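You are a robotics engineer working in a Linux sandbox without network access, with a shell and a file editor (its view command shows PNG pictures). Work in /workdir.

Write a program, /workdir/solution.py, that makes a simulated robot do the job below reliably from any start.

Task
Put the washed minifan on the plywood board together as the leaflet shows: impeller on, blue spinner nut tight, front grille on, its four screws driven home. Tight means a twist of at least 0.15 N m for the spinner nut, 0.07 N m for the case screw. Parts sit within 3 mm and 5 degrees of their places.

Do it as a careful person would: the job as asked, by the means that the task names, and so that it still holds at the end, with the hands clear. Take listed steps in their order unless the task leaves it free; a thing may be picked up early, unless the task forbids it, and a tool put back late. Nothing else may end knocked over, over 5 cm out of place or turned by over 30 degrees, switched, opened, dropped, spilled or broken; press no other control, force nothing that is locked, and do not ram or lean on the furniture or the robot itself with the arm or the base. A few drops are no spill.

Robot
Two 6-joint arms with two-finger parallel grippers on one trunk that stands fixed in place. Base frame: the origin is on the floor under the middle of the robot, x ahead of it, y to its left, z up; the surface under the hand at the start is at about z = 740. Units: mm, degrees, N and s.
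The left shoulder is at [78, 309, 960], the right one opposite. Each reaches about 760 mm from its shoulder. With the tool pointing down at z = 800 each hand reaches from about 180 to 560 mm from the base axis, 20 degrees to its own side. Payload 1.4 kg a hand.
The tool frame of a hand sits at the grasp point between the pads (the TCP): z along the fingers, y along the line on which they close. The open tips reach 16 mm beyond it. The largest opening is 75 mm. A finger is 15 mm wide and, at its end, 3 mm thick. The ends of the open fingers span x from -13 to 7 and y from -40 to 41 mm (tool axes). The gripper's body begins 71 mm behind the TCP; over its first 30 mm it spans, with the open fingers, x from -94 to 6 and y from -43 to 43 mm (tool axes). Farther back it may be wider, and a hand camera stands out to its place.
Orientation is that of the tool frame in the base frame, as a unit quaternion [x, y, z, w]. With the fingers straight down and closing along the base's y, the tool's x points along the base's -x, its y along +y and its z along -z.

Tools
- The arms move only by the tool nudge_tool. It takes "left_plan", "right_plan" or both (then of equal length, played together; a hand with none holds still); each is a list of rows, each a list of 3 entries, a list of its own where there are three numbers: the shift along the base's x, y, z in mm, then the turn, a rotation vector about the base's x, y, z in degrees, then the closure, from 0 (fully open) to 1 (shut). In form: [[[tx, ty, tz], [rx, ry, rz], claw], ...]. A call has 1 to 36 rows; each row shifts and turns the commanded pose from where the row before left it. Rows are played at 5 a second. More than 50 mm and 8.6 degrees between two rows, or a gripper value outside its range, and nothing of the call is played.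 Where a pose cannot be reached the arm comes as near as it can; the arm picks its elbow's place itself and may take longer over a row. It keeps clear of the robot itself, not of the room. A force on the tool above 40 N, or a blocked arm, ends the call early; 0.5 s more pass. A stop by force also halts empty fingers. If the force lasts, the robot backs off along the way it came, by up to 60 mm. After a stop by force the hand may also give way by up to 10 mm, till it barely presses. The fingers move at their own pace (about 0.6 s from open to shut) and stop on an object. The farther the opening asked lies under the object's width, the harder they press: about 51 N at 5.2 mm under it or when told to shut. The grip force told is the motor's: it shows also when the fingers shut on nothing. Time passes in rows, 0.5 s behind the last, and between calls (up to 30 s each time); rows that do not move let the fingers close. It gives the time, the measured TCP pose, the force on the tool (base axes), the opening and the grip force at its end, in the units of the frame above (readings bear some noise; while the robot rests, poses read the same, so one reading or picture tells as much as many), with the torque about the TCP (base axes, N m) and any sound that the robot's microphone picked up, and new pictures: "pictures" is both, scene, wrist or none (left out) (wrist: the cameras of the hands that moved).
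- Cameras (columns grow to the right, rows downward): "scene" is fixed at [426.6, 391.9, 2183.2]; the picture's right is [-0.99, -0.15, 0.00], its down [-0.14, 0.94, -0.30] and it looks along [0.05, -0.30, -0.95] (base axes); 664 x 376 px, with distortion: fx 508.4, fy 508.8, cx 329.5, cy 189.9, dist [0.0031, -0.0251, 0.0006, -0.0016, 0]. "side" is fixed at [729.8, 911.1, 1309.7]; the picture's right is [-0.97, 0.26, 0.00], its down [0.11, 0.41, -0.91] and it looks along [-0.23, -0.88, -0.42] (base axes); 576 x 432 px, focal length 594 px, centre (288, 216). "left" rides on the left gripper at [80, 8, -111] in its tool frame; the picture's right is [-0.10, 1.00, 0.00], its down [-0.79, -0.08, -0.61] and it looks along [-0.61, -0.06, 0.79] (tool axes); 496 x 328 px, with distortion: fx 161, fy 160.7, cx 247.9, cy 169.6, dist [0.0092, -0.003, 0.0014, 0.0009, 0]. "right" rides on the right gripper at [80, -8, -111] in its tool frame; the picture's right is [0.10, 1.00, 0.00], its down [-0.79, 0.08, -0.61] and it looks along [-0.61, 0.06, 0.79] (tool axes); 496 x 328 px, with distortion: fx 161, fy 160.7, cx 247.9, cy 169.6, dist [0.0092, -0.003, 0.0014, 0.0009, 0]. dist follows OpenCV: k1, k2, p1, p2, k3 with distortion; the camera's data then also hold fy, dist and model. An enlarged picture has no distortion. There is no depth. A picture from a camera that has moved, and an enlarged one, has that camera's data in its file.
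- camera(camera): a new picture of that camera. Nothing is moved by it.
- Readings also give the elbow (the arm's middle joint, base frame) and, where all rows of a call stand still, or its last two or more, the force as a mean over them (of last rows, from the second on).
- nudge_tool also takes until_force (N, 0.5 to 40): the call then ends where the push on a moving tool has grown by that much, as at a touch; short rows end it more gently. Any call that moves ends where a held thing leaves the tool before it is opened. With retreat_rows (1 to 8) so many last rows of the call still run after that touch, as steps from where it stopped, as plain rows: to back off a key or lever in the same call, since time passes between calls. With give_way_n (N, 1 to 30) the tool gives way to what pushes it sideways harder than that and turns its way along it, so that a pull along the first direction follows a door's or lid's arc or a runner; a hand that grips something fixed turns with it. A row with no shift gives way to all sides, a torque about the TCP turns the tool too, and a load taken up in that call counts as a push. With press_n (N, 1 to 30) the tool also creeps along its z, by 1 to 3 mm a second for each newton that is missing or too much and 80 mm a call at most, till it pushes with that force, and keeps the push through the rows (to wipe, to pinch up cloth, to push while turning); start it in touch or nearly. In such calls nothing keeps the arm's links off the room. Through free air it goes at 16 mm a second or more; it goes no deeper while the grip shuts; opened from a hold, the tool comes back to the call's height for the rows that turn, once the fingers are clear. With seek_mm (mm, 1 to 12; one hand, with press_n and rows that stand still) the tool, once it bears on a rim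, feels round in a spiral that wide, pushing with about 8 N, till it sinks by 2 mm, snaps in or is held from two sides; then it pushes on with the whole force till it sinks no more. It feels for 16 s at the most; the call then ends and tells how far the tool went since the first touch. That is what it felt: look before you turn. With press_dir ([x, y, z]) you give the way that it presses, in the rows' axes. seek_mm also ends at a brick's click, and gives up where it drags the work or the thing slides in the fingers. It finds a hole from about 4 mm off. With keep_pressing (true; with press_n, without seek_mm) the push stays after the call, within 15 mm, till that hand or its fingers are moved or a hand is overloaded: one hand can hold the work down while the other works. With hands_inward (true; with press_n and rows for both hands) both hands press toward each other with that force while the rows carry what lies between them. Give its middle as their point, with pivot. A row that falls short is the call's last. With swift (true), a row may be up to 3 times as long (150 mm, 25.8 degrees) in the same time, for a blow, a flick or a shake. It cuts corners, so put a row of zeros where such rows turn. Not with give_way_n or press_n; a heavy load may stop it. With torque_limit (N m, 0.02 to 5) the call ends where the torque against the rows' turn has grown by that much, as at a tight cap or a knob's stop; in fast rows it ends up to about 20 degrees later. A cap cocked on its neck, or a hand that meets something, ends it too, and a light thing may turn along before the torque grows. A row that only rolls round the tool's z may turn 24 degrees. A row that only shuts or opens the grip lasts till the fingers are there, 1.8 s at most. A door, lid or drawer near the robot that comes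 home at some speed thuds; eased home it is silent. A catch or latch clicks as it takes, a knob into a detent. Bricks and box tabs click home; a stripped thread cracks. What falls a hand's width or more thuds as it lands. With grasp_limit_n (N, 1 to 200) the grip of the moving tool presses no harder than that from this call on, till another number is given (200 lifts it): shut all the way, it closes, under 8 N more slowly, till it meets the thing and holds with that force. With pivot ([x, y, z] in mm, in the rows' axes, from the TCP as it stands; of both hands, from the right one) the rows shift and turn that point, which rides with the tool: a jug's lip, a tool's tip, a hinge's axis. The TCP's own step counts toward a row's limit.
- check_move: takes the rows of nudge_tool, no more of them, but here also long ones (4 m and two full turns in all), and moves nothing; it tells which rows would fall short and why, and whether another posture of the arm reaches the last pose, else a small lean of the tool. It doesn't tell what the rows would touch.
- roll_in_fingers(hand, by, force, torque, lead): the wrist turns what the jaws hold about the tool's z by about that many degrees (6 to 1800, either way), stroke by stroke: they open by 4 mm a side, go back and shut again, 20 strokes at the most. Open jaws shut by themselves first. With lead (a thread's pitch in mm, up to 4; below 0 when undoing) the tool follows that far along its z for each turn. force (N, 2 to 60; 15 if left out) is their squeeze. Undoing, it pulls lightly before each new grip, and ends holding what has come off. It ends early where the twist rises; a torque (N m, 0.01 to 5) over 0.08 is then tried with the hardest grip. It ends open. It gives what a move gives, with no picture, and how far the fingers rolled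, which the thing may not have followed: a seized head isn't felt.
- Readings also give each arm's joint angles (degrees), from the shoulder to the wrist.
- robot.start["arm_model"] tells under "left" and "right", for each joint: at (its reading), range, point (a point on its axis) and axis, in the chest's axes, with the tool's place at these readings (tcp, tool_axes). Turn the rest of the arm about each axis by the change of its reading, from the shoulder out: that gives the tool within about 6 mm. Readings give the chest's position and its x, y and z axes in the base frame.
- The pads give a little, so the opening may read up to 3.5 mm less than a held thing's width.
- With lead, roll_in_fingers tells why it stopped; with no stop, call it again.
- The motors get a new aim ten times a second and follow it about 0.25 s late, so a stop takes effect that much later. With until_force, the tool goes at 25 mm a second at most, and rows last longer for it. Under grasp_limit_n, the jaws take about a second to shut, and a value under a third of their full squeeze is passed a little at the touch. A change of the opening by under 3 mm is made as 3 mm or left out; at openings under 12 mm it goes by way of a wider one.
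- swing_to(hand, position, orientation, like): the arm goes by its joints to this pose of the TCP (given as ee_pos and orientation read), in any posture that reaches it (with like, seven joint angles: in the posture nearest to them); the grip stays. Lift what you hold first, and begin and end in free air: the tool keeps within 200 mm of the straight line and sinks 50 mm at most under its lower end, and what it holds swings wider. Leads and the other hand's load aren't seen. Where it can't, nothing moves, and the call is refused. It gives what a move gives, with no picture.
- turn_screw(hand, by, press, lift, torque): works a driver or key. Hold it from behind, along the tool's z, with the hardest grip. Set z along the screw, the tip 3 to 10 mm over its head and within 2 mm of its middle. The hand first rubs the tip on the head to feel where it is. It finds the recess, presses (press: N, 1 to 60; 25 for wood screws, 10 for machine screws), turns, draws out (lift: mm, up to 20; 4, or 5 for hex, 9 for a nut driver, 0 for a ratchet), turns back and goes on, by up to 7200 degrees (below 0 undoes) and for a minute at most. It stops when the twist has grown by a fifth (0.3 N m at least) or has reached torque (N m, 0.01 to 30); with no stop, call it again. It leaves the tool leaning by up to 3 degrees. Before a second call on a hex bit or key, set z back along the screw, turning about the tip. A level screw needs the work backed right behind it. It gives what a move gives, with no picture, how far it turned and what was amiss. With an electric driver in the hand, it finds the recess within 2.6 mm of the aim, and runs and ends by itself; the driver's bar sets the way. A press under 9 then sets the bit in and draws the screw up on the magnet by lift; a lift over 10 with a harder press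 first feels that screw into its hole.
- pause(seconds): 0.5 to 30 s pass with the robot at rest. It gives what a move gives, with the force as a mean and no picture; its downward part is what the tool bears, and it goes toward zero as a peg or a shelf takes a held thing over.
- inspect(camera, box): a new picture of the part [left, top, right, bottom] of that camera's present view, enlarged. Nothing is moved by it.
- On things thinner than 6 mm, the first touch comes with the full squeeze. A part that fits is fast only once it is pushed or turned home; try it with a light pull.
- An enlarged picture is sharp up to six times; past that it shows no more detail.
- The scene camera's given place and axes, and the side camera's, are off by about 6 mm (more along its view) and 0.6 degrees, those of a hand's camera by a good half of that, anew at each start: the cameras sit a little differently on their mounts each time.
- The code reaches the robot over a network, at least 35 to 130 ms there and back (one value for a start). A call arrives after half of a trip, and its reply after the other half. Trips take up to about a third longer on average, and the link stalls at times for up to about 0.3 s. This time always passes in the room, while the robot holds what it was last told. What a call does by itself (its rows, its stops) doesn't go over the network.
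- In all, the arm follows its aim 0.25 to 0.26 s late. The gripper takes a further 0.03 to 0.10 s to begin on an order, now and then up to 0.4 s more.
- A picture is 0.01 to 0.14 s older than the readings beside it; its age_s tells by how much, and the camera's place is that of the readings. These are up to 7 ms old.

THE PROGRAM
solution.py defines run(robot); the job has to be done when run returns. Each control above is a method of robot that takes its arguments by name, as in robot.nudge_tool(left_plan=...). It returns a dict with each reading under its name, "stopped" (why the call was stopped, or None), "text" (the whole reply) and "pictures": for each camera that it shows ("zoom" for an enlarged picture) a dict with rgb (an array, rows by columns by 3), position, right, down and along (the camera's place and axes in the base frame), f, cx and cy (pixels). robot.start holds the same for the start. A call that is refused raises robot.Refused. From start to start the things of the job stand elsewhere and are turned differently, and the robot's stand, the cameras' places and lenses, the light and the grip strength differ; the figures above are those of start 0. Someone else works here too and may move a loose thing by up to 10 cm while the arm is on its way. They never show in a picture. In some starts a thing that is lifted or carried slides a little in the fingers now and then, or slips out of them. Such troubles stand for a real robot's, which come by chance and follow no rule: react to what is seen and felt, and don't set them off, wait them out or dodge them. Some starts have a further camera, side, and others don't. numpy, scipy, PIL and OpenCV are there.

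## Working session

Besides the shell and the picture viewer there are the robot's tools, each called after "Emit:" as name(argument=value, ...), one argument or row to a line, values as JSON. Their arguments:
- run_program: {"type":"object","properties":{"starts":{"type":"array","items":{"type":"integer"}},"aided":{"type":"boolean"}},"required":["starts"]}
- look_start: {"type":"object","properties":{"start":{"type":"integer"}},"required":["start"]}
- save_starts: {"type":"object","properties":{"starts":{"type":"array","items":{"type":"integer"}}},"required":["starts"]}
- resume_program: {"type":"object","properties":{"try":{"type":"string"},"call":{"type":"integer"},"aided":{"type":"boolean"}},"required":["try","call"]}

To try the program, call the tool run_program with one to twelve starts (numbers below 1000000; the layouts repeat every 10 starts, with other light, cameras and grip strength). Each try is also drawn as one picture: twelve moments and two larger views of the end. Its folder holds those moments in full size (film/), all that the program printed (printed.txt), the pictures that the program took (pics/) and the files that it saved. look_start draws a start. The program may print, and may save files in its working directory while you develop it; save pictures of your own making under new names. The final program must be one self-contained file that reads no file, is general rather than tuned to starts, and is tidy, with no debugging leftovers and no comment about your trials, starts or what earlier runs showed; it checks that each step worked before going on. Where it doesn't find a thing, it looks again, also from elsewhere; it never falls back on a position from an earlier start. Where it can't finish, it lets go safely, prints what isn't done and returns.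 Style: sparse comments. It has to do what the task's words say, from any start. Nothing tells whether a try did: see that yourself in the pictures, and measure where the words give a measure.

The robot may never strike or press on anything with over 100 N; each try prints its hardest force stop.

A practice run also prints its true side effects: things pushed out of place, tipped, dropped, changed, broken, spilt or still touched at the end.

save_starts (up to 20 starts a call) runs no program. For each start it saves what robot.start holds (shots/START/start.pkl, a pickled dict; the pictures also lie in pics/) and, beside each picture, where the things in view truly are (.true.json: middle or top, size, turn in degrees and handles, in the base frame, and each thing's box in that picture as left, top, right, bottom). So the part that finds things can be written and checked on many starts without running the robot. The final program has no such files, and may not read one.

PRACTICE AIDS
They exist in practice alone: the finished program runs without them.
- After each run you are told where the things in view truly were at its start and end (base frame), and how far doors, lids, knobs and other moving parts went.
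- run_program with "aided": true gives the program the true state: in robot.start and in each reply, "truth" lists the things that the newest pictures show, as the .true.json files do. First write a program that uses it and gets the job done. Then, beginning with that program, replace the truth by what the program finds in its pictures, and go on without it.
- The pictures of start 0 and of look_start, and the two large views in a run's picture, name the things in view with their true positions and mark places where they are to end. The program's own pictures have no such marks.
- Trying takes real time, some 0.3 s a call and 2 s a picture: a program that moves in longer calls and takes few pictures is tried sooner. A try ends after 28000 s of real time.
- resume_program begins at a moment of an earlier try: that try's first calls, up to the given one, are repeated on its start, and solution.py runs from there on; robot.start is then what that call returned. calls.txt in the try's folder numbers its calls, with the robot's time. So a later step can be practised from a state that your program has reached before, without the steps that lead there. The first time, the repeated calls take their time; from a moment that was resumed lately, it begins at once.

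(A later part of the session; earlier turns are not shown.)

```bash
cd /workdir && cat src/a_geom.py src/b_vision.py
```

```text
import cv2
import numpy as np
from scipy.spatial.transform import Rotation

# Units: mm, degrees, N. A pose is a 4 x 4 matrix.
X, Y, Z = np.eye(3)


def norm(v):
    return float(np.linalg.norm(v))


def unit(v):
    return np.asarray(v, float) / np.linalg.norm(v, axis=-1, keepdims=True)


def rot(v):
    return cv2.Rodrigues(np.radians(np.asarray(v, float)))[0]


def rotvec(R):
    return np.degrees(Rotation.from_matrix(R[:3, :3]).as_rotvec())


def pose(p=(0, 0, 0), R=np.eye(3)):
    T = np.eye(4)
    T[:3, :3], T[:3, 3] = R, p
    return T


def shift(x=0, y=0, z=0):
    return pose((x, y, z))


def spin(angle):
    return pose(R=rot(Z * angle))


def inv(T):
    return np.linalg.inv(T)


def at(T, points):
    return np.asarray(points, float) @ T[:3, :3].T + T[:3, 3]


def stepped(T, x):
    return T @ pose(x[:3], rot(x[3:]))


def offset(A, B):
    """The shift and turn, in the axes of A, that lead from A to B."""
    D = inv(A) @ B
    return np.r_[D[:3, 3], rotvec(D)]


def heading(v):
    return float(np.degrees(np.arctan2(v[1], v[0])))


def between(a, b):
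    return float(np.degrees(np.arccos(np.clip(unit(a) @ unit(b), -1, 1))))


def wrap(angle, period=360):
    return (angle + period / 2) % period - period / 2


def slopes(function, n, step=0.01):
    """The Jacobian of a function of n numbers, at zero."""
    zero = function(np.zeros(n))
    return np.stack([(function(step * e) - zero) / step for e in np.eye(n)], -1)


def spread(*deviations):
    """A pose's covariance from deviations along and about its axes: two numbers, or six."""
    return np.diag(np.repeat(deviations, 6 // len(deviations)) ** 2.0)


def leaning(yaw, lean):
    """Tool axes with level jaws, the fingers leaning from straight down toward yaw."""
    return rot(Z * yaw) @ rot(-Y * lean) @ np.diag([-1.0, 1, -1])


# ---------------------------------------------------------------- pictures

TONES = {
    "light": lambda r, g, b: r + g + b + 40,
    "dark": lambda r, g, b: -(r + g + b + 40),
    "yellow": lambda r, g, b: np.maximum(np.minimum(r, g) - b, 0) + 15,
    "blue": lambda r, g, b: np.maximum(b - r + 20, 0) + 25,
    "orange": lambda r, g, b: np.maximum(r - 1.2 * g, 0) + 15,
    "white": lambda r, g, b: np.maximum(2 * b - r, 0) + 25,
}


class Shot:
    """An undistorted picture with its camera's pose."""

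    def __init__(self, picture, camera=None):
        self.rgb = np.asarray(picture["rgb"], np.float32)
        self.f, self.centre = picture["f"], np.array([picture["cx"], picture["cy"]])
        if camera is None:
            axes = np.column_stack([picture[k] for k in ("right", "down", "along")])
            camera = pose(picture["position"], Rotation.from_matrix(axes).as_matrix())
        self.camera = camera
        self.free = np.ones(self.rgb.shape[:2], np.uint8)
        self.cache = {}

    def local(self, points):
        return (points - self.camera[:3, 3]) @ self.camera[:3, :3]

    def pixel(self, points):
        q = self.local(points)
        return self.centre + self.f * q[..., :2] / np.maximum(q[..., 2:], 1)

    def ray(self, pixel):
        d = (np.asarray(pixel, float) - self.centre) / self.f
        return np.concatenate([d, np.ones_like(d[..., :1])], -1) @ self.camera[:3, :3].T

    def on_plane(self, pixel, frame, z):
        """Where the pixel's ray meets the height z of frame, in that frame."""
        eye, d = at(inv(frame), self.camera[:3, 3]), self.ray(pixel) @ frame[:3, :3]
        return eye + d * (z - eye[2]) / d[..., 2:]

    def hide(self, points):
        hull = cv2.convexHull(np.clip(self.pixel(points), -3000, 3000).astype(np.int32))
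        cv2.fillConvexPoly(self.free, hull, 0)

    def sees(self, pixel):
        u, v = np.round(pixel[..., 0]).astype(int), np.round(pixel[..., 1]).astype(int)
        h, w = self.free.shape
        return (u > 2) & (u < w - 3) & (v > 2) & (v < h - 3) & (self.free[v.clip(0, h - 1), u.clip(0, w - 1)] > 0)

    def tone(self, name, blur=0.7):
        """A grey picture in which one kind of surface stands out."""
        if (name, blur) not in self.cache:
            self.cache[name, blur] = cv2.GaussianBlur(TONES[name](*np.moveaxis(self.rgb, 2, 0)), (0, 0), blur)
        return self.cache[name, blur]


class Ground:
    """A shot redrawn from straight above, at one height of a frame, 2 mm to a cell."""

    def __init__(self, shot, frame, z, half_x, half_y):
        x, y = np.meshgrid(np.arange(-half_x, half_x, 2.0), np.arange(-half_y, half_y, 2.0))
        self.points = np.dstack([x, y, np.full_like(x, z)])
        pixel = shot.pixel(at(frame, self.points))
        self.seen = shot.sees(pixel)
        self.r, self.g, self.b = np.moveaxis(sample(shot.rgb, pixel), 2, 0) + 1

    def yellow(self):
        return self.seen & (self.b < 0.45 * self.g) & (self.g > 0.72 * self.r) & (self.g > 50)

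    def peaks(self, mask, radius, count):
        """The places round which the mask is densest, each with the share of the disc that it fills."""
        disc = cv2.getStructuringElement(cv2.MORPH_ELLIPSE, (int(radius) | 1,) * 2).astype(np.float32)
        share = cv2.filter2D(mask.astype(np.float32), -1, disc / disc.sum(), borderType=cv2.BORDER_CONSTANT)
        for _ in range(count):
            best = np.unravel_index(share.argmax(), share.shape)
            yield self.points[best], float(share[best])
            share[np.linalg.norm(self.points - self.points[best], axis=2) < 1.4 * radius] = 0


def sample(image, pixel):
    pixel = np.asarray(pixel, np.float32)
    flat = pixel.reshape(-1, pixel.shape[-2], 2)
    out = cv2.remap(image, flat[..., 0], flat[..., 1], cv2.INTER_LINEAR, borderMode=cv2.BORDER_REPLICATE)
    return out.reshape(pixel.shape[:-1] + image.shape[2:])


class Outline:
    """Points on a thing's edges. At each, its tone falls toward the direction out."""

    def __init__(self, eye):
        self.eye, self.parts = eye, []

    def add(self, points, along, out, tone, signed=True, weight=1.0, keep=None):
        shown = slice(None) if keep is None else keep(points)
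        points, along, out = (np.broadcast_to(a, points.shape)[shown] for a in (points, along, out))
        n = len(points)
        self.parts.append((points, along, out, np.full(n, tone, "U8"), np.full(n, signed), np.full(n, weight)))

    def ring(self, centre, radius, n, tone, side=0, hole=False, slope=0.0, **how):
        """side: 1 for the half that faces the eye, -1 for the other half."""
        a = (np.arange(n) + 0.5) * 2 * np.pi / n
        out = np.c_[np.cos(a), np.sin(a), 0 * a]
        points = np.asarray(centre, float) + radius * out
        shown = side * np.einsum("ij,ij->i", self.eye - points, out + slope * Z) >= 0
        self.add(points[shown], np.cross(Z, out[shown]), out[shown] * (-1 if hole else 1), tone, **how)

    def line(self, a, b, n, out, tone, **how):
        self.add(np.linspace(a, b, n), unit(np.subtract(b, a)), np.asarray(out, float), tone, **how)

    def flanks(self, centre, radius, z0, z1, n, tone, **how):
        """The two side lines of an upright cylinder."""
        centre = np.array([centre[0], centre[1], 0.0])
        toward = (self.eye - centre) * (1, 1, 0)
        if norm(toward) > 1.2 * radius:
            for sign in (1, -1):
                out = rot(Z * sign * np.degrees(np.arccos(radius / norm(toward)))) @ unit(toward)
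                self.line(centre + radius * out + z0 * Z, centre + radius * out + z1 * Z, n, out, tone, **how)


def in_sight(eye, points, centre, radius, z0, z1, inner=0.0):
    """Whether the lines from the eye to the points pass clear of an upright cylinder or tube."""
    heights = np.linspace(z0, z1, 6)[:, None]
    t = (heights - points[:, 2]) / (eye[2] - points[:, 2])
    r = np.linalg.norm(points[:, :2] + t[..., None] * (eye - points)[:, :2] - centre[:2], axis=2)
    return ~((t > 1e-4) & (r < radius) & (r >= inner)).any(0)


class Edges:
    """An outline as one shot shows it with the thing at a given pose."""

    def __init__(self, shot, model, T, margin=0):
        outline = Outline(at(inv(T), shot.camera[:3, 3]))
        model(outline)
        points, along, out, tone, signed, weight = (np.concatenate(a) for a in zip(*outline.parts))
        pixel = shot.pixel(at(T, points))
        tangent = shot.pixel(at(T, points + 0.1 * along)) - pixel + 1e-9
        normal = unit(tangent[:, ::-1] * (1, -1))
        normal *= np.sign(((shot.pixel(at(T, points + 0.1 * out)) - pixel) * normal).sum(1) + 1e-12)[:, None]
        size = np.array(shot.free.shape[::-1])
        shown = (abs(pixel - size / 2) < size / 2 + margin).all(1) if margin else shot.sees(pixel)
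        self.points, self.pixel, self.normal = points[shown], pixel[shown], normal[shown]
        self.tone, self.signed, self.weight = tone[shown], signed[shown], weight[shown]

    def fall(self, shot, pixel, span, blur):
        """How much the tone falls across each edge at pixel[edge, candidate]: as it is, and as a share of it."""
        inside, outside = np.ones((2,) + pixel.shape[:2], np.float32)
        for name in set(self.tone):
            k = self.tone == name
            image, step = shot.tone(name, blur), self.normal[k, None] * span
            inside[k], outside[k] = sample(image, pixel[k] - step), sample(image, pixel[k] + step)
        fall = np.where(self.signed[:, None], inside - outside, abs(inside - outside)) * shot.sees(pixel)
        return fall, 2 * fall / abs(inside + outside)

    def nearest(self, shot, reach):
        """The offset of the best edge along each normal, whether there is one, and its contrast."""
        s = np.arange(-reach - 1, reach + 1.01, 0.5)
        g, contrast = self.fall(shot, self.pixel[:, None] + self.normal[:, None] * s[:, None], 1.0, 0.7)
        peak = (g[:, 1:-1] >= g[:, :-2]) & (g[:, 1:-1] > g[:, 2:]) & (contrast[:, 1:-1] > 0.03)
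        merit = peak * np.tanh(contrast[:, 1:-1] / 0.25) * np.exp(-(s[1:-1] / reach) ** 2)
        k, i = merit.argmax(1) + 1, np.arange(len(g))
        a, b, c = g[i, k - 1], g[i, k], g[i, k + 1]
        return s[k] + 0.25 * (a - c) / np.minimum(a - 2 * b + c, -1e-6), merit.max(1) > 0, contrast[i, k]


class Fit:
    """The pose of an outline in a shot, from a guess and its covariance. score is the share of edges found."""

    def __init__(self, shot, model, guess, doubt, tries=4):
        self.shot, self.model, self.guess, self.doubt = shot, model, guess, doubt
        self.pose, self.score, self.merit, self.count = guess, 0.0, -np.inf, 0
        self.information = np.zeros((6, 6))
        for start in self.starts(tries):
            self.refine(start)

    def starts(self, tries):
        """Draws poses from the covariance and slides each over the picture."""
        shot, found = self.shot, []
        first = Edges(shot, self.model, self.guess, 40)
        if len(first.points) < 8:
            return []
        middle = first.points.mean(0)
        slope = slopes(lambda x: shot.pixel(at(stepped(self.guess, x), middle)), 6)
        scatter = slope @ self.doubt @ slope.T + 0.5 * np.eye(2)
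        gain = self.doubt @ slope.T @ np.linalg.inv(scatter)
        reach = 3 * np.sqrt(scatter.diagonal().max())
        blur = float(np.clip(np.ceil(reach / 20), 1, 3))
        line = np.arange(-min(reach // blur, 45), min(reach // blur, 45) + 1) * blur
        grid = np.stack(np.meshgrid(line, line), -1).reshape(-1, 2)
        far = (grid @ np.linalg.inv(scatter) * grid).sum(1)
        grid, far = grid[far < 10], far[far < 10]
        draws = np.random.default_rng(0).multivariate_normal(np.zeros(6), self.doubt, tries)
        draws[0] = 0
        for x in draws - draws @ slope.T @ gain.T:
            edges = Edges(shot, self.model, stepped(self.guess, x), 40)
            if len(edges.points) < 8:
                continue
            contrast = edges.fall(shot, edges.pixel[:, None] + grid, blur, blur)[1]
            merit = edges.weight @ np.tanh(contrast / 0.25) * np.exp(-far / 40)
            for _ in range(2):
                best = merit.argmax()
                found.append((merit[best], stepped(self.guess, x + gain @ grid[best])))
                merit[np.linalg.norm(grid - grid[best], axis=1) < 3 * blur] = -1e9
        return [self.guess] + [T for _, T in sorted(found, key=lambda item: -item[0])[:2 + tries // 3]]

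    def refine(self, T):
        shot, prior = self.shot, np.linalg.inv(self.doubt)
        for reach in (7, 6, 4.5, 3.5, 2.5, 2, 1.5):
            edges = Edges(shot, self.model, T)
            if len(edges.points) < 8:
                return
            away, found, contrast = edges.nearest(shot, reach)
            slope = slopes(lambda x: (shot.pixel(at(stepped(T, x), edges.points)) * edges.normal).sum(1), 6)
            x, noise = np.zeros(6), max(reach / 4, 0.5)
            before, link = offset(self.guess, T), slopes(lambda x: offset(self.guess, stepped(T, x)), 6)
            for _ in range(4):
                w = found * edges.weight / (1 + ((away - slope @ x) / noise) ** 2) / noise ** 2 / 3
                information = slope.T @ (w[:, None] * slope)
                x = np.linalg.solve(information + link.T @ prior @ link, slope.T @ (w * away) - link.T @ prior @ before)
            T = stepped(T, x)
        close = found * np.exp(-((away - slope @ x) / 1.2) ** 2) * edges.weight
        merit = close @ np.tanh(abs(contrast) / 0.15) - 0.5 * before @ prior @ before
        if merit > self.merit:
            self.pose, self.merit, self.information = T, merit, information
            self.score, self.count = close.sum() / edges.weight.sum(), len(close)
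```

```bash
cd /workdir && cat src/c_parts.py src/d_arm.py
```

```text
# ---------------------------------------------------------------- the parts
# Each part's frame has z up and its origin on the axis.

HOLES = 76.1 * np.array([[-1, 1, 0], [1, 1, 0], [1, -1, 0], [-1, -1, 0]])
HOLDERS = np.array([[174, -126, -70], [220, -126, -70], [174, -76, -70], [220, -76, -70.0]])
TABLE, BOARD, RIM_HEIGHT = 740.0, 14.0, 87.0
EAR = 7.0


def posts(o):
    """The board's posts and the bosses in them, in the cage's frame."""
    clear = lambda p: in_sight(o.eye, p, 0 * Z, 100, -60, 12)
    for hole in HOLES:
        o.flanks(hole, 16, -30, -80, 8, "dark", keep=clear)
        o.ring(hole - 85 * Z, 16, 16, "dark", side=1, keep=clear, weight=0.5)


def cage(o):
    """Origin at the height of the rim's top."""
    off_bosses = lambda p: np.linalg.norm(p[:, None, :2] - HOLES[:, :2], axis=2).min(1) > 18
    outside = lambda p: (np.hypot(p[:, 0], p[:, 1]) > 99) & in_sight(o.eye, p, 0 * Z, 93, -60, 0)
    o.ring((0, 0, 0), 80, 90, "yellow", side=1, hole=True)
    o.ring((0, 0, 0), 80, 90, "light", side=-1, hole=True)
    o.ring((0, 0, 0), 92, 100, "yellow", side=-1, keep=off_bosses)
    o.ring((0, 0, 0), 92, 100, "light", side=1, keep=off_bosses)
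    o.ring((0, 0, -8), 91, 60, "yellow", side=1, keep=off_bosses, weight=0.5)
    o.ring((0, 0, -8), 80, 50, "yellow", side=-1, hole=True, weight=0.5)
    for hole in HOLES:
        o.ring(hole - 0.6 * Z, 2.2, 8, "light", hole=True)
        o.ring(hole - 1.5 * Z, 12, 20, "yellow", side=-1, keep=outside)
        o.ring(hole - 1.5 * Z, 12, 20, "light", side=1, keep=outside, weight=0.5)
        o.flanks(hole, 12, -4, -14, 3, "yellow", keep=outside)
    posts(o)


def holders(o):
    """The pegs in which the screws stand, in the cage's frame."""
    for top in HOLDERS:
        o.flanks(top, 9, top[2] - 2, top[2] - 14, 6, "dark")
        o.ring(top - 16 * Z, 9, 20, "dark", side=1)
        o.ring(top, 9, 20, "dark", side=-1, keep=lambda p: in_sight(o.eye, p, top, 5.5, top[2] + 5, top[2] + 12))


def grille(o):
    """Origin in the face that rests on the cage's rim."""
    clear = lambda p: in_sight(o.eye, p, 0 * Z, 98, 5, 16) & (np.hypot(p[:, 0], p[:, 1]) > 101)
    past_knob = lambda p: in_sight(o.eye, p, 0 * Z, 23, 18, 35)
    o.ring((0, 0, 17), 79.8, 90, "yellow", hole=True, keep=past_knob)
    o.ring((0, 0, 17), 94, 90, "yellow", keep=past_knob, signed=False, weight=0.5)
    o.ring((0, 0, 12), 99, 90, "yellow", side=1, slope=1, keep=past_knob, signed=False, weight=0.5)
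    o.ring((0, 0, 34.3), 17, 24, "yellow", hole=True)
    o.ring((0, 0, 34.3), 4.7, 10, "blue")
    for hole in HOLES:
        o.ring(hole + EAR * Z, 2.9, 10, "yellow", hole=True, keep=clear)
        o.ring(hole + 5 * Z, 26, 36, "yellow", side=1, slope=1, keep=clear, signed=False)


# A finger's edges as the hand's camera sees them: x, distance from the pad's plane, z (tool axes).
FINGER_BACK = np.array([[6, 3.15, 13], [6, 6, -3], [6, 7.4, -11], [6, 11.7, -22], [6, 18.75, -38]])
FINGER_FACE = np.array([[-4.6, -0.1, 15], [-18.2, 0.2, 2], [-26.7, 0.7, -8], [-38, 1.5, -20], [-53.8, 3, -34]])


def open_fingers(o):
    for sign in (1, -1):
        place = lambda p: (np.asarray(p) + (0, 37.5, 0)) * (1, sign, 1)
        for edge, out in ((FINGER_BACK, sign * Y), (FINGER_FACE, -sign * Y)):
            for a, b in zip(edge, edge[1:]):
                o.line(place(a + 0.1 * (b - a)), place(b + 0.1 * (a - b)), 8, out, "dark")
        o.line(place((3, -0.1, 15)), place((-3.7, -0.1, 15)), 6, -sign * Y, "dark")
        o.line(place((6, 1.1, 15.5)), place((6, 1.9, 15.5)), 4, Z, "dark")


def gripper_hulls(gap):
    """Convex pieces that cover the gripper, in tool axes."""
    tip = [[8, -1, 17], [8, 4, 17], [-6, -1, 17], [8, 9, -11], [8, -1, -11], [-31, -0.5, -11]]
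    root = [[8, 9, -11], [8, -1, -11], [-31, -0.5, -11], [8, 30, -58], [8, 30, -72], [8, -1, -72], [-80, 2, -58]]
    body = [[x, y, z] for x in (-96, 14) for y in (-62, 62) for z in (-64, -110)]
    return [(np.array(piece) + (0, gap / 2, 0)) * (1, sign, 1) for piece in (tip, root) for sign in (1, -1)] + [np.array(body)]


# ---------------------------------------------------------------- the arms
# Joints: turn, shoulder, elbow, wrist pitch, wrist side, roll.

SHOULDER, UPPER_ARM, FOREARM, WRIST, ELBOW_KINK = 20.0, 264.0, 252.2, 74.0, 13.76
WRIST_TO_TCP = np.array([44, 0, 166.3])
LOWEST = np.array([-148, -88, 2, -88, -88, -118])
HIGHEST = np.array([148, 118, 175, 88, 88, 118])


class Failed(Exception):
    pass


def forward(base, q):
    turn = rot(Z * q[0])
    upper, fore, wrist = (turn @ rot(Y * a) for a in (q[1], q[1] + q[2] - ELBOW_KINK, q[1] + q[2] + q[3]))
    R = wrist @ rot(-X * q[4]) @ rot(Z * q[5])
    links = SHOULDER * turn[:, 0] + UPPER_ARM * upper[:, 2] + FOREARM * fore[:, 2] + WRIST * wrist[:, 2]
    return pose(base + links + R @ WRIST_TO_TCP, R)


def inverse(base, T):
    w = at(T, -WRIST_TO_TCP) - base
    turn = heading(w)
    w, R = w @ rot(Z * turn), rot(-Z * turn) @ T[:3, :3]
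    pitch = heading((R[2, 2], R[0, 2])) % 360
    side = np.degrees(np.arcsin(R[1, 2]))
    r, _, h = w - WRIST * rot(Y * pitch)[:, 2] - SHOULDER * X
    bend = np.arccos(np.clip((r * r + h * h - UPPER_ARM ** 2 - FOREARM ** 2) / (2 * UPPER_ARM * FOREARM), -1, 1))
    shoulder = heading((h, r)) - heading((UPPER_ARM + FOREARM * np.cos(bend), FOREARM * np.sin(bend)))
    elbow = np.degrees(bend) + ELBOW_KINK
    roll = heading(rot(X * side) @ rot(-Y * pitch) @ R[:, 0])
    return np.array([turn, shoulder, elbow, pitch - shoulder - elbow, side, roll])


class Hand:
    """An arm with its gripper and camera.

    The joints' readings are off by some degrees. Each sight of the cage refines these offsets and the
    board's pose (the cage's frame, x toward the screwdriver), and all poses here are corrected by them.
    """

    def __init__(self, robot, side):
        self.robot, self.side = robot, side
        start = robot.start
        self.base = np.add(start["chest position"], start["arm_model"][side]["point"][0] * (X + Y))
        self.bias, self.board, self.claw = np.zeros(6), shift(z=TABLE + BOARD + RIM_HEIGHT), 0.0
        self.doubt = np.diag(np.array([1.5, 1.5, 1.5, 4, 3, 4, 300, 300, 10, 0.2, 0.2, 90]) ** 2)
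        self.take(start)
        self.aim = self.reading
        self.wide = Shot(start["pictures"][side])
        self.mount = inv(self.reading) @ self.wide.camera

    def take(self, reply):
        self.reply = reply
        R = Rotation.from_quat(reply[self.side + "_orientation"]).as_matrix()
        self.reading = pose(reply[self.side + "_ee_pos"], R)
        self.joints = inverse(self.base, self.reading)
        self.gap = reply[self.side + "_finger_gap"]
        self.force = np.array(reply[self.side + "_ft_force"])

    @property
    def pose(self):
        return forward(self.base, self.joints + self.bias)

    def room(self, T):
        """The degrees that the nearest joint has left at this pose; a straight elbow counts as a limit."""
        q = inverse(self.base, T) - self.bias
        stretch = min(q[2], q[2] + self.bias[2]) - ELBOW_KINK - 8
        return min((q - LOWEST).min(), (HIGHEST - q).min(), stretch)

    def toward(self, point):
        return heading(np.asarray(point) - self.base)

    def move(self, *goals, claw=None, pace=(30, 7), rest=0, **how):
        """Goes through the poses in straight lines. Returns why it was stopped, or None."""
        self.claw = self.claw if claw is None else float(np.clip(claw, 0, 1))
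        rows = []
        for goal in goals:
            aim = forward(self.base, inverse(self.base, goal) - self.bias)
            way, turn = aim[:3, 3] - self.aim[:3, 3], rotvec(aim @ inv(self.aim))
            n = int(max(np.ceil(norm(way) / pace[0]), np.ceil(norm(turn) / pace[1]), 1))
            rows += n * [[(way / n).tolist(), (turn / n).tolist(), self.claw]]
            self.aim = aim
        rows += rest * [[[0, 0, 0], [0, 0, 0], self.claw]]
        for first in range(0, len(rows), 36):
            self.take(self.robot.nudge_tool(**{self.side + "_plan": rows[first:first + 36]}, **how))
            if self.reply["stopped"]:
                self.aim = self.reading
                return self.reply["stopped"]
        return None

    def shot(self, point=None, radius=0.0):
        """A picture of a ball round the point, or of the whole view, with the gripper masked."""
        self.wide.camera = self.pose @ self.mount
        size = np.array(self.wide.free.shape[::-1])
        middle, half = size / 2, size / 2
        if point is not None:
            depth = max(self.wide.local(point)[2], 30)
            half = size * np.clip(self.wide.f * radius * norm(self.wide.local(point)) / depth ** 2 / size[1], 1 / 12, 0.5)
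            middle = np.clip(self.wide.pixel(point), half, size - half)
        box = [int(round(a)) for a in np.r_[middle - half, middle + half]]
        shot = Shot(self.robot.inspect(camera=self.side, box=box)["pictures"]["zoom"], self.wide.camera)
        for hull in gripper_hulls(self.gap):
            shot.hide(at(self.pose, hull))
        return shot

    def viewpoint(self, point, distance, lean=0, aside=0):
        """A pose in reach, as upright as can be, from which the camera sees the point clear of the fingers."""
        for more in range(0, 61, 4):
            R = leaning(self.toward(point) + aside, lean + more)
            T = pose(point - R @ (self.mount[:3, 3] + distance * rot(-Y * 16)[:, 2]), R)
            if self.room(T) > 2:
                return T
        raise Failed("a place to look from is out of reach")

    def raised(self, T, height):
        """T at no less than this height over the cage's rim, drawn in as far as the reach asks."""
        T = shift(z=max(self.board[2, 3] + height - T[2, 3], 0)) @ T
        for _ in range(15):
            if self.room(T) < 0 and norm((T[:3, 3] - self.base)[:2]) > 350:
                T = pose(10 * unit((self.base - T[:3, 3]) * (X + Y))) @ T
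        return T

    def travel(self, goal, height=80, claw=None):
        """Up, across and down to the goal, through free air."""
        over = [self.raised(T, height) for T in (self.pose, goal)]
        stopped = self.move(*over, goal, claw=claw, rest=1)
        if stopped or norm(offset(self.aim, self.reading)) > 6:
            self.aim = self.reading
            stopped = self.move(goal, rest=1)
        if stopped:
            raise Failed(f"the {self.side} arm was stopped on its way: {stopped}")

    def relax(self):
        """Takes the load off the joints by aiming where they are."""
        self.move(self.pose)

    def park(self, height=170):
        yaw = np.sign(self.base[1]) * 30
        self.travel(pose((self.base + 280 * rot(Z * yaw)[:, 0]) * (X + Y) + (self.board[2, 3] + height) * Z, leaning(yaw, 0)))

    def seen_with(self, x, T):
        """Where T on the board would show if the offsets and the board's pose were off by x."""
        true = forward(self.base, self.joints + self.bias + x[:6])
        return self.pose @ inv(true) @ stepped(self.board, x[6:]) @ inv(self.board) @ T

    def doubt_of(self, T):
        slope = slopes(lambda x: offset(T, self.seen_with(x, T)), 12)
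        return slope @ self.doubt @ slope.T + spread(1.5, 0.3)

    def learn(self, seen, information):
        """Takes in a sight of the board's frame."""
        noise = np.linalg.inv(information + 1e-4 * np.eye(6)) + spread(0.8, 0.15)
        misfit = lambda x: offset(seen, self.seen_with(x, self.board))
        x = np.zeros(12)
        for _ in range(3):
            slope = slopes(lambda dx: misfit(x + dx), 12)
            gain = self.doubt @ slope.T @ np.linalg.inv(slope @ self.doubt @ slope.T + noise)
            x = gain @ (slope @ x - misfit(x))
        self.bias, self.board = self.bias + x[:6], stepped(self.board, x[6:])
        self.doubt = self.doubt - gain @ slope @ self.doubt + np.diag(6 * [0.03 ** 2] + 6 * [0])
        self.doubt = (self.doubt + self.doubt.T) / 2

    def expect_board(self, board, shifted, turned):
        """Forgets where on the table the board lies, but for this guess."""
        self.board = board
        for k, deviation in ((6, shifted), (7, shifted), (11, turned)):
            self.doubt[k], self.doubt[:, k] = 0, 0
            self.doubt[k, k] = deviation ** 2

    def find_camera(self):
        """Corrects the camera's place on the hand by the open fingers, seen against a light ground."""
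        fit = Fit(self.bare_shot(), open_fingers, self.pose, spread(3, 0.3), 8)
        if fit.score > 0.75:
            self.mount = inv(fit.pose) @ self.pose @ self.mount
        return fit.score > 0.75

    def bare_shot(self):
        shot = self.shot(at(self.pose, (0, 0, 0)), 38)
        shot.free[:] = 1
        return shot
```

```bash
cd /workdir && cat src/e_board.py dev/hooks.py dev/mk.sh dev/e7.py dev/vz.py dev/pv.py
```

```text
# ---------------------------------------------------------------- the board

DRIVER_LEAN, DRIVER_REACH, DRIVER_SWING = 58, 118.0, 52


def sight(hand, model=cage, tries=6, radius=140):
    """Looks at the fan on the board from where the hand is. Returns its pose as seen, or None."""
    fit = Fit(hand.shot(at(hand.board, -25 * Z), radius), model, hand.board, hand.doubt_of(hand.board), tries)
    if fit.score < 0.55:
        return None
    hand.learn(fit.pose, fit.information)
    return fit.pose


def inspect_fan(hand, model=cage, views=((0, 0),)):
    """Sights the fan from the given leans and sides, and from others where that fails."""
    wanted, seen = len(views), None
    for lean, aside in (*views, (30, 25), (30, -25), (10, 0)):
        hand.travel(hand.viewpoint(hand.board[:3, 3], 270, lean, aside))
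        found = sight(hand, model, 24, 160)
        seen, wanted = (seen, wanted) if found is None else (found, wanted - 1)
        if not wanted:
            break
    if seen is None:
        raise Failed("the fan is not to be seen")
    return seen


def search_cage(hand, shot):
    level = shift(z=hand.board[2, 3])
    middle = level @ pose(hand.base * (X + Y) + 550 * unit(hand.pose[:3, 2] * (X + Y)))
    ground, best = Ground(shot, middle, -30, 450, 450), None
    for point, share in ground.peaks(ground.yellow(), 90, 4):
        for yaw in (0, 30, 60) if share > 0.2 else ():
            hand.expect_board(middle @ pose(point * (X + Y), rot(Z * yaw)), 25, 10)
            fit = Fit(shot, cage, hand.board, hand.doubt_of(hand.board), 15)
            if fit.count > 150 and (best is None or fit.score > best.score):
                best = fit
    return best if best and best.score > 0.6 else None


def find_board(hand):
    """Finds the cage, and by the grille beside it which way the board lies."""
    ahead = hand.toward((600, 0, 0))
    for aside, out in ((0, 430), (30, 400), (-30, 400), (0, 300), (60, 350)):
        yaw = ahead + aside
        place = (hand.base + out * rot(Z * yaw)[:, 0]) * (X + Y) + (hand.board[2, 3] + 230) * Z
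        hand.travel(pose(place, leaning(yaw, 35)), 200, claw=0)
        shot = hand.shot()
        fit = search_cage(hand, shot)
        if fit is None:
            continue
        ground = Ground(shot, fit.pose, -70, 360, 360)
        ways = [a for a in (0, 90, 180, 270) if abs(wrap(heading(fit.pose[:3, 1]) + a)) < 85]
        shares = [ground.yellow()[np.linalg.norm((ground.points - rot(Z * a) @ (-255 * X))[..., :2], axis=2) < 90].mean()
                  for a in ways]
        if max(shares) > 0.3:
            turned = spin(ways[np.argmax(shares)])
            hand.expect_board(pose(fit.pose[:3, 3] * (X + Y) + hand.board[2, 3] * Z, rot(Z * heading((fit.pose @ turned)[:3, 0]))), 60, 10)
            hand.learn(fit.pose @ turned, np.linalg.inv(spread(3, 1)))
            return
    raise Failed("the board with the cage was not found")


def calibrate(hand):
    for point in ((40, -130, -87), (200, -20, -87), (-150, -100, -87)):
        place = at(hand.board, point)
        R = leaning(hand.toward(place), 15)
        hand.travel(hand.raised(pose(place - R @ (hand.mount[:3, 3] + 400 * rot(-Y * 32)[:, 2]), R), 120), claw=0)
        if hand.find_camera():
            return inspect_fan(hand, views=((30, -30), (30, 30)))
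    raise Failed(f"the {hand.side} camera does not show the fingers clearly")


def driving_pose(hand, head, swing):
    return pose(head + DRIVER_REACH * Z, leaning(hand.toward(head) + swing, DRIVER_LEAN))


def working_shift(left, right, grille_place):
    """The least slide of the board that brings all screws and the grille into reach."""
    def room(way):
        heads = at(right.board @ pose(way), HOLES + 28 * Z)
        poses = [driving_pose(right, head, swing) for head in heads for swing in (-DRIVER_SWING, DRIVER_SWING)]
        knob = at(left.board @ pose(way), grille_place + 60 * Z)
        return min(min(map(right.room, poses)), left.room(pose(knob, leaning(left.toward(knob), 38))))

    ways = sorted((np.array([x, -y, 0.0]) for x in range(0, 181, 10) for y in range(0, 121, 10)),
                  key=lambda way: norm(way * (1.5, 1, 0)))
    return next((way for way in ways if room(way) > 2), np.array([180, -120, 0.0]))


def slide_board(hand, goal):
    """Draws the board to the goal by one of its pegs."""
    peg = HOLDERS[0]
    hand.travel(hand.viewpoint(at(hand.board, HOLDERS.mean(0)), 230, 10), claw=0.5)
    fit = Fit(hand.shot(at(hand.board, HOLDERS.mean(0)), 70), holders, hand.board, hand.doubt_of(hand.board), 12)
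    if fit.score < 0.6:
        raise Failed("the board's pegs are not to be seen")
    start, way = at(fit.pose, peg), at(goal, peg) - at(hand.board, peg)
    way[2] = 0
    lean = next((a for a in range(20, 50, 5) if all(
        hand.room(pose(p + 40 * Z, leaning(hand.toward(p), a))) > 2 for p in (start, start + way))), 50)
    R = leaning(hand.toward(start + way / 2), lean)
    grip = pose(start - 7 * Z - R @ (0, 0, 9), R)
    hand.travel(shift(z=35) @ grip, 0)
    hand.move(grip, pace=(8, 4), rest=1)
    hand.move(claw=1, rest=4, grasp_limit_n=200)
    if not 13 < hand.gap < 21:
        hand.move(claw=0.5, rest=3)
        hand.move(shift(z=50) @ hand.pose)
        return
    before = hand.pose
    hand.move(pose(way) @ before, pace=(6, 3), rest=1)
    hand.move(pose(2 * (before[:3, 3] + way) - hand.pose[:3, 3], R), pace=(4, 3), rest=1)
    hand.relax()
    moved = (hand.pose[:3, 3] - before[:3, 3]) * (X + Y)
    hand.move(claw=0.5, rest=3)
    hand.move(shift(z=50) @ hand.pose, pace=(12, 4))
    hand.expect_board(pose(moved) @ hand.board, 12, 4)


# ======== development only
import pickle, time, sys
np.set_printoptions(precision=2, suppress=True, linewidth=190)
_log = None; _n = [0]; _t0 = time.time()
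def log(*a):
    global _log
    _log = _log or open('log.txt', 'w')
    print(*a, file=_log, flush=True)
class Spy:
    def __init__(s, r): s.r = r; s.n = 0; s.last = r.start
    def __getattr__(s, k):
        f = getattr(s.r, k)
        if not callable(f) or k == 'Refused': return f
        def g(**kw):
            o = f(**kw); s.n += 1; s.last = o; return o
        return g
def truth(o):
    th = {}
    for t in o.get('truth', []): th.setdefault(t['name'], []).append(t)
    return th
_move = Hand.move
def _lmove(s, *a, **k):
    r = _move(s, *a, **k); o = s.reply; b = inv(s.board) @ s.pose
    log('#%d %s t%.1f %s at' % (s.robot.n, sys._getframe(1).f_code.co_name, o['time'], s.side[0]), b[:3, 3], 'err', s.reading[:3, 3] - s.aim[:3, 3], rotvec(s.reading @ inv(s.aim)),
        'F', s.force, 'M', o[s.side + '_moment'], 'gap', s.gap, o[s.side + '_grasp_force'], r or '', note(o))
    return r
Hand.move = _lmove
_fit = Fit.__init__
def _lfit(s, shot, model, guess, doubt, tries=4):
    t = time.time(); _fit(s, shot, model, guess, doubt, tries); _n[0] += 1
    name = 'f%03d_%s' % (_n[0], model.__name__.strip('<>'))
    log('   ', name, 'score %.2f n %d' % (s.score, s.count), 'off', offset(guess, s.pose), '%.1fs' % (time.time() - t))
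    pickle.dump(dict(rgb=cv2.imencode('.png', shot.rgb.astype(np.uint8))[1], free=cv2.imencode('.png', shot.free)[1], f=shot.f, centre=shot.centre, camera=shot.camera, guess=guess, doubt=doubt, tries=tries,
                     pose=s.pose, score=s.score, model=model.__name__, pixel=Edges(shot, model, s.pose).pixel), open(name + '.pkl', 'wb'))
Fit.__init__ = _lfit
def keep(shot, name):
    pickle.dump(dict(rgb=cv2.imencode('.png', shot.rgb.astype(np.uint8))[1], free=cv2.imencode('.png', shot.free)[1], f=shot.f, centre=shot.centre, camera=shot.camera), open(name + '.pkl', 'wb'))
STIFF = []
_take = Hand.take
def _ltake(s, o):
    _take(s, o)
    if hasattr(s, 'aim'):
        T = s.reading; J = slopes(lambda x: np.r_[forward(s.base, s.joints + x)[:3, 3] / 1000 * 57.296, rotvec(forward(s.base, s.joints + x) @ inv(T))], 6)
        STIFF.append(np.r_[inverse(s.base, s.aim) - s.joints, -J.T @ np.r_[s.force, o[s.side + '_moment']], s.joints]); np.save('stiff.npy', STIFF)
Hand.take = _ltake
def true_board(o):
    t = truth(o).get('fan board'); return t and (t[0]['centre'], t[0]['yaw'])
def note(o):
    return ' | '.join(l for l in o['text'].split('\n') if not l.startswith(('left_', 'right_', 'time:', 'chest', 'truth')) and l.strip())[:330]
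#!/bin/bash
cd /workdir; cat src/*.py dev/hooks.py "$@" > solution.py; python3 -m py_compile solution.py
def run(robot):
    robot=Spy(robot); R,L=Hand(robot,'right'),Hand(robot,'left')
    L.park(); find_board(R); log('board',R.board[:3,3],heading(R.board[:3,0]),true_board(robot.last))
    calibrate(R); log('board',R.board[:3,3],heading(R.board[:3,0]),R.bias)
    L.board=R.board
    way=working_shift(L,R,np.array([-250,0,-55.])); log('way',way)
    goal=R.board@pose(way); slide_board(R,goal); inspect_fan(R); log('left over',offset(goal,R.board),true_board(robot.last))
    k=0
    for name,P,r in [('drv',(324,-5,-72),115),('imp',(210,74,-65),70)]:
        P=at(R.board,P)
        for dist,lean,aside in [(230,-12,0),(210,25,-50),(210,25,50),(210,35,0)]:
            try: V=R.viewpoint(P,dist,lean,aside)
            except Failed: continue
            if V[0,3]<200: continue
            R.travel(V,claw=0); s=R.shot(P,r); s.camera=inv(R.board)@s.camera; keep(s,f'{name}{k}'); k+=1
    log([ (t['name'],t['centre'],t['size']) for t in robot.last['truth']])
import sys,json,pickle,glob,os,time
sys.path.insert(0,'/workdir/dev')
from mont import mont
for f in sorted(glob.glob('/workdir/src/*.py')): exec(compile(open(f).read(),f,'exec'))
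np.set_printoptions(precision=2,suppress=True,linewidth=170)
def overlay(shot,items,s=1.5,gamma=1):
    im=np.ascontiguousarray((255*(shot.rgb[...,::-1]/255)**gamma).astype(np.uint8)); im[shot.free==0]//=2
    im=cv2.resize(im,None,fx=s,fy=s,interpolation=cv2.INTER_CUBIC)
    for (model,T),col in zip(items,[(255,0,255),(255,255,0),(0,0,255)]):
        for u,v in (Edges(shot,model,T).pixel+.5)*s-.5: cv2.circle(im,(int(u*16),int(v*16)),14,col,-1,cv2.LINE_AA,4)
    return im
def marks(shot,model,T,s=3,gamma=1,crop=None,tone=None):
    im=np.ascontiguousarray((255*(shot.rgb[...,::-1]/255)**gamma).astype(np.uint8))
    if tone: im=cv2.cvtColor(cv2.normalize(shot.tone(tone),None,0,255,cv2.NORM_MINMAX).astype(np.uint8),cv2.COLOR_GRAY2BGR)
    im[shot.free==0]//=2
    im=cv2.resize(im,None,fx=s,fy=s,interpolation=cv2.INTER_CUBIC); e=Edges(shot,model,T)
    if len(e.points)<1: return im
    a,f,g=e.nearest(shot,2)
    for (u,v),k,w in zip((e.pixel+.5)*s-.5,f,a): cv2.circle(im,(int(u*16),int(v*16)),20,(0,0,255) if not k else (0,200,0) if abs(w)<.8 else (255,0,255),-1,cv2.LINE_AA,4)
    if crop is not None:
        lo=np.maximum((e.pixel.min(0)-crop)*s,0).astype(int); hi=((e.pixel.max(0)+crop)*s).astype(int); im=im[lo[1]:hi[1],lo[0]:hi[0]]
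    return np.ascontiguousarray(im)
def diagnose(items,model,reach=2.5):
    """items: (shot,T). per call site in the model: share found, median offset px and mm"""
    import inspect, collections
    acc=collections.defaultdict(list)
    for shot,T in items:
        o=Outline(at(inv(T),shot.camera[:3,3])); sites=[]; add=o.add
        def spy(*a,**k):
            f=sys._getframe(1)
            while 'b_vision' in f.f_code.co_filename: f=f.f_back
            sites.append((f.f_code.co_filename,f.f_lineno)); add(*a,**k)
        o.add=spy; model(o)
        for site,part in zip(sites,o.parts):
            if len(part[0])==0: continue
            e=Edges(shot,lambda q:q.parts.append(part),T)
            if len(e.points)==0: continue
            a,f,g=e.nearest(shot,reach); d=shot.local(at(T,e.points))[:,2]/shot.f
            acc[site]+=list(zip(a,f,g,a*d))
    import linecache
    for site,v in sorted(acc.items()):
        v=np.array(v); k=v[:,1]>0
        if k.any(): print('%4d found %.2f px %5.2f mm %5.2f mad %.2f con %.2f |'%(len(v),k.mean(),np.median(v[k,0]),np.median(v[k,3]),np.median(abs(v[k,0]-np.median(v[k,0]))),np.median(v[k,2])),linecache.getline(*site).strip()[:80])
def load(f):
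    d=pickle.load(open(f,'rb')); s=Shot(dict(rgb=cv2.imdecode(d['rgb'],1),f=d['f'],cx=d['centre'][0],cy=d['centre'][1]),d['camera']); s.free=cv2.imdecode(d['free'],0); return s,d
def picture(f,s=1,gamma=.8,dots=True):
    shot,d=load(f); im=np.ascontiguousarray((255*(shot.rgb[...,::-1]/255)**gamma).astype(np.uint8))
    im=cv2.resize(im,None,fx=s,fy=s,interpolation=cv2.INTER_CUBIC if s>=1 else cv2.INTER_AREA)
    if dots:
        for u,v in (d.get('pixel',np.zeros((0,2)))+.5)*s-.5: cv2.circle(im,(int(u*16),int(v*16)),12,(255,0,255),-1,cv2.LINE_AA,4)
    cv2.putText(im,f.split('start')[-1][:-4]+' %.2f'%d.get('score',0),(4,14),0,.45,(255,255,0),1,cv2.LINE_AA)
    return im
exec(open('/workdir/dev/vz.py').read())
cols,s=int(sys.argv[1]),float(sys.argv[2]); mont([picture(f,s,dots=not os.environ.get('RAW')) for f in sys.argv[3:]],cols,'/workdir/v/a.png')
```

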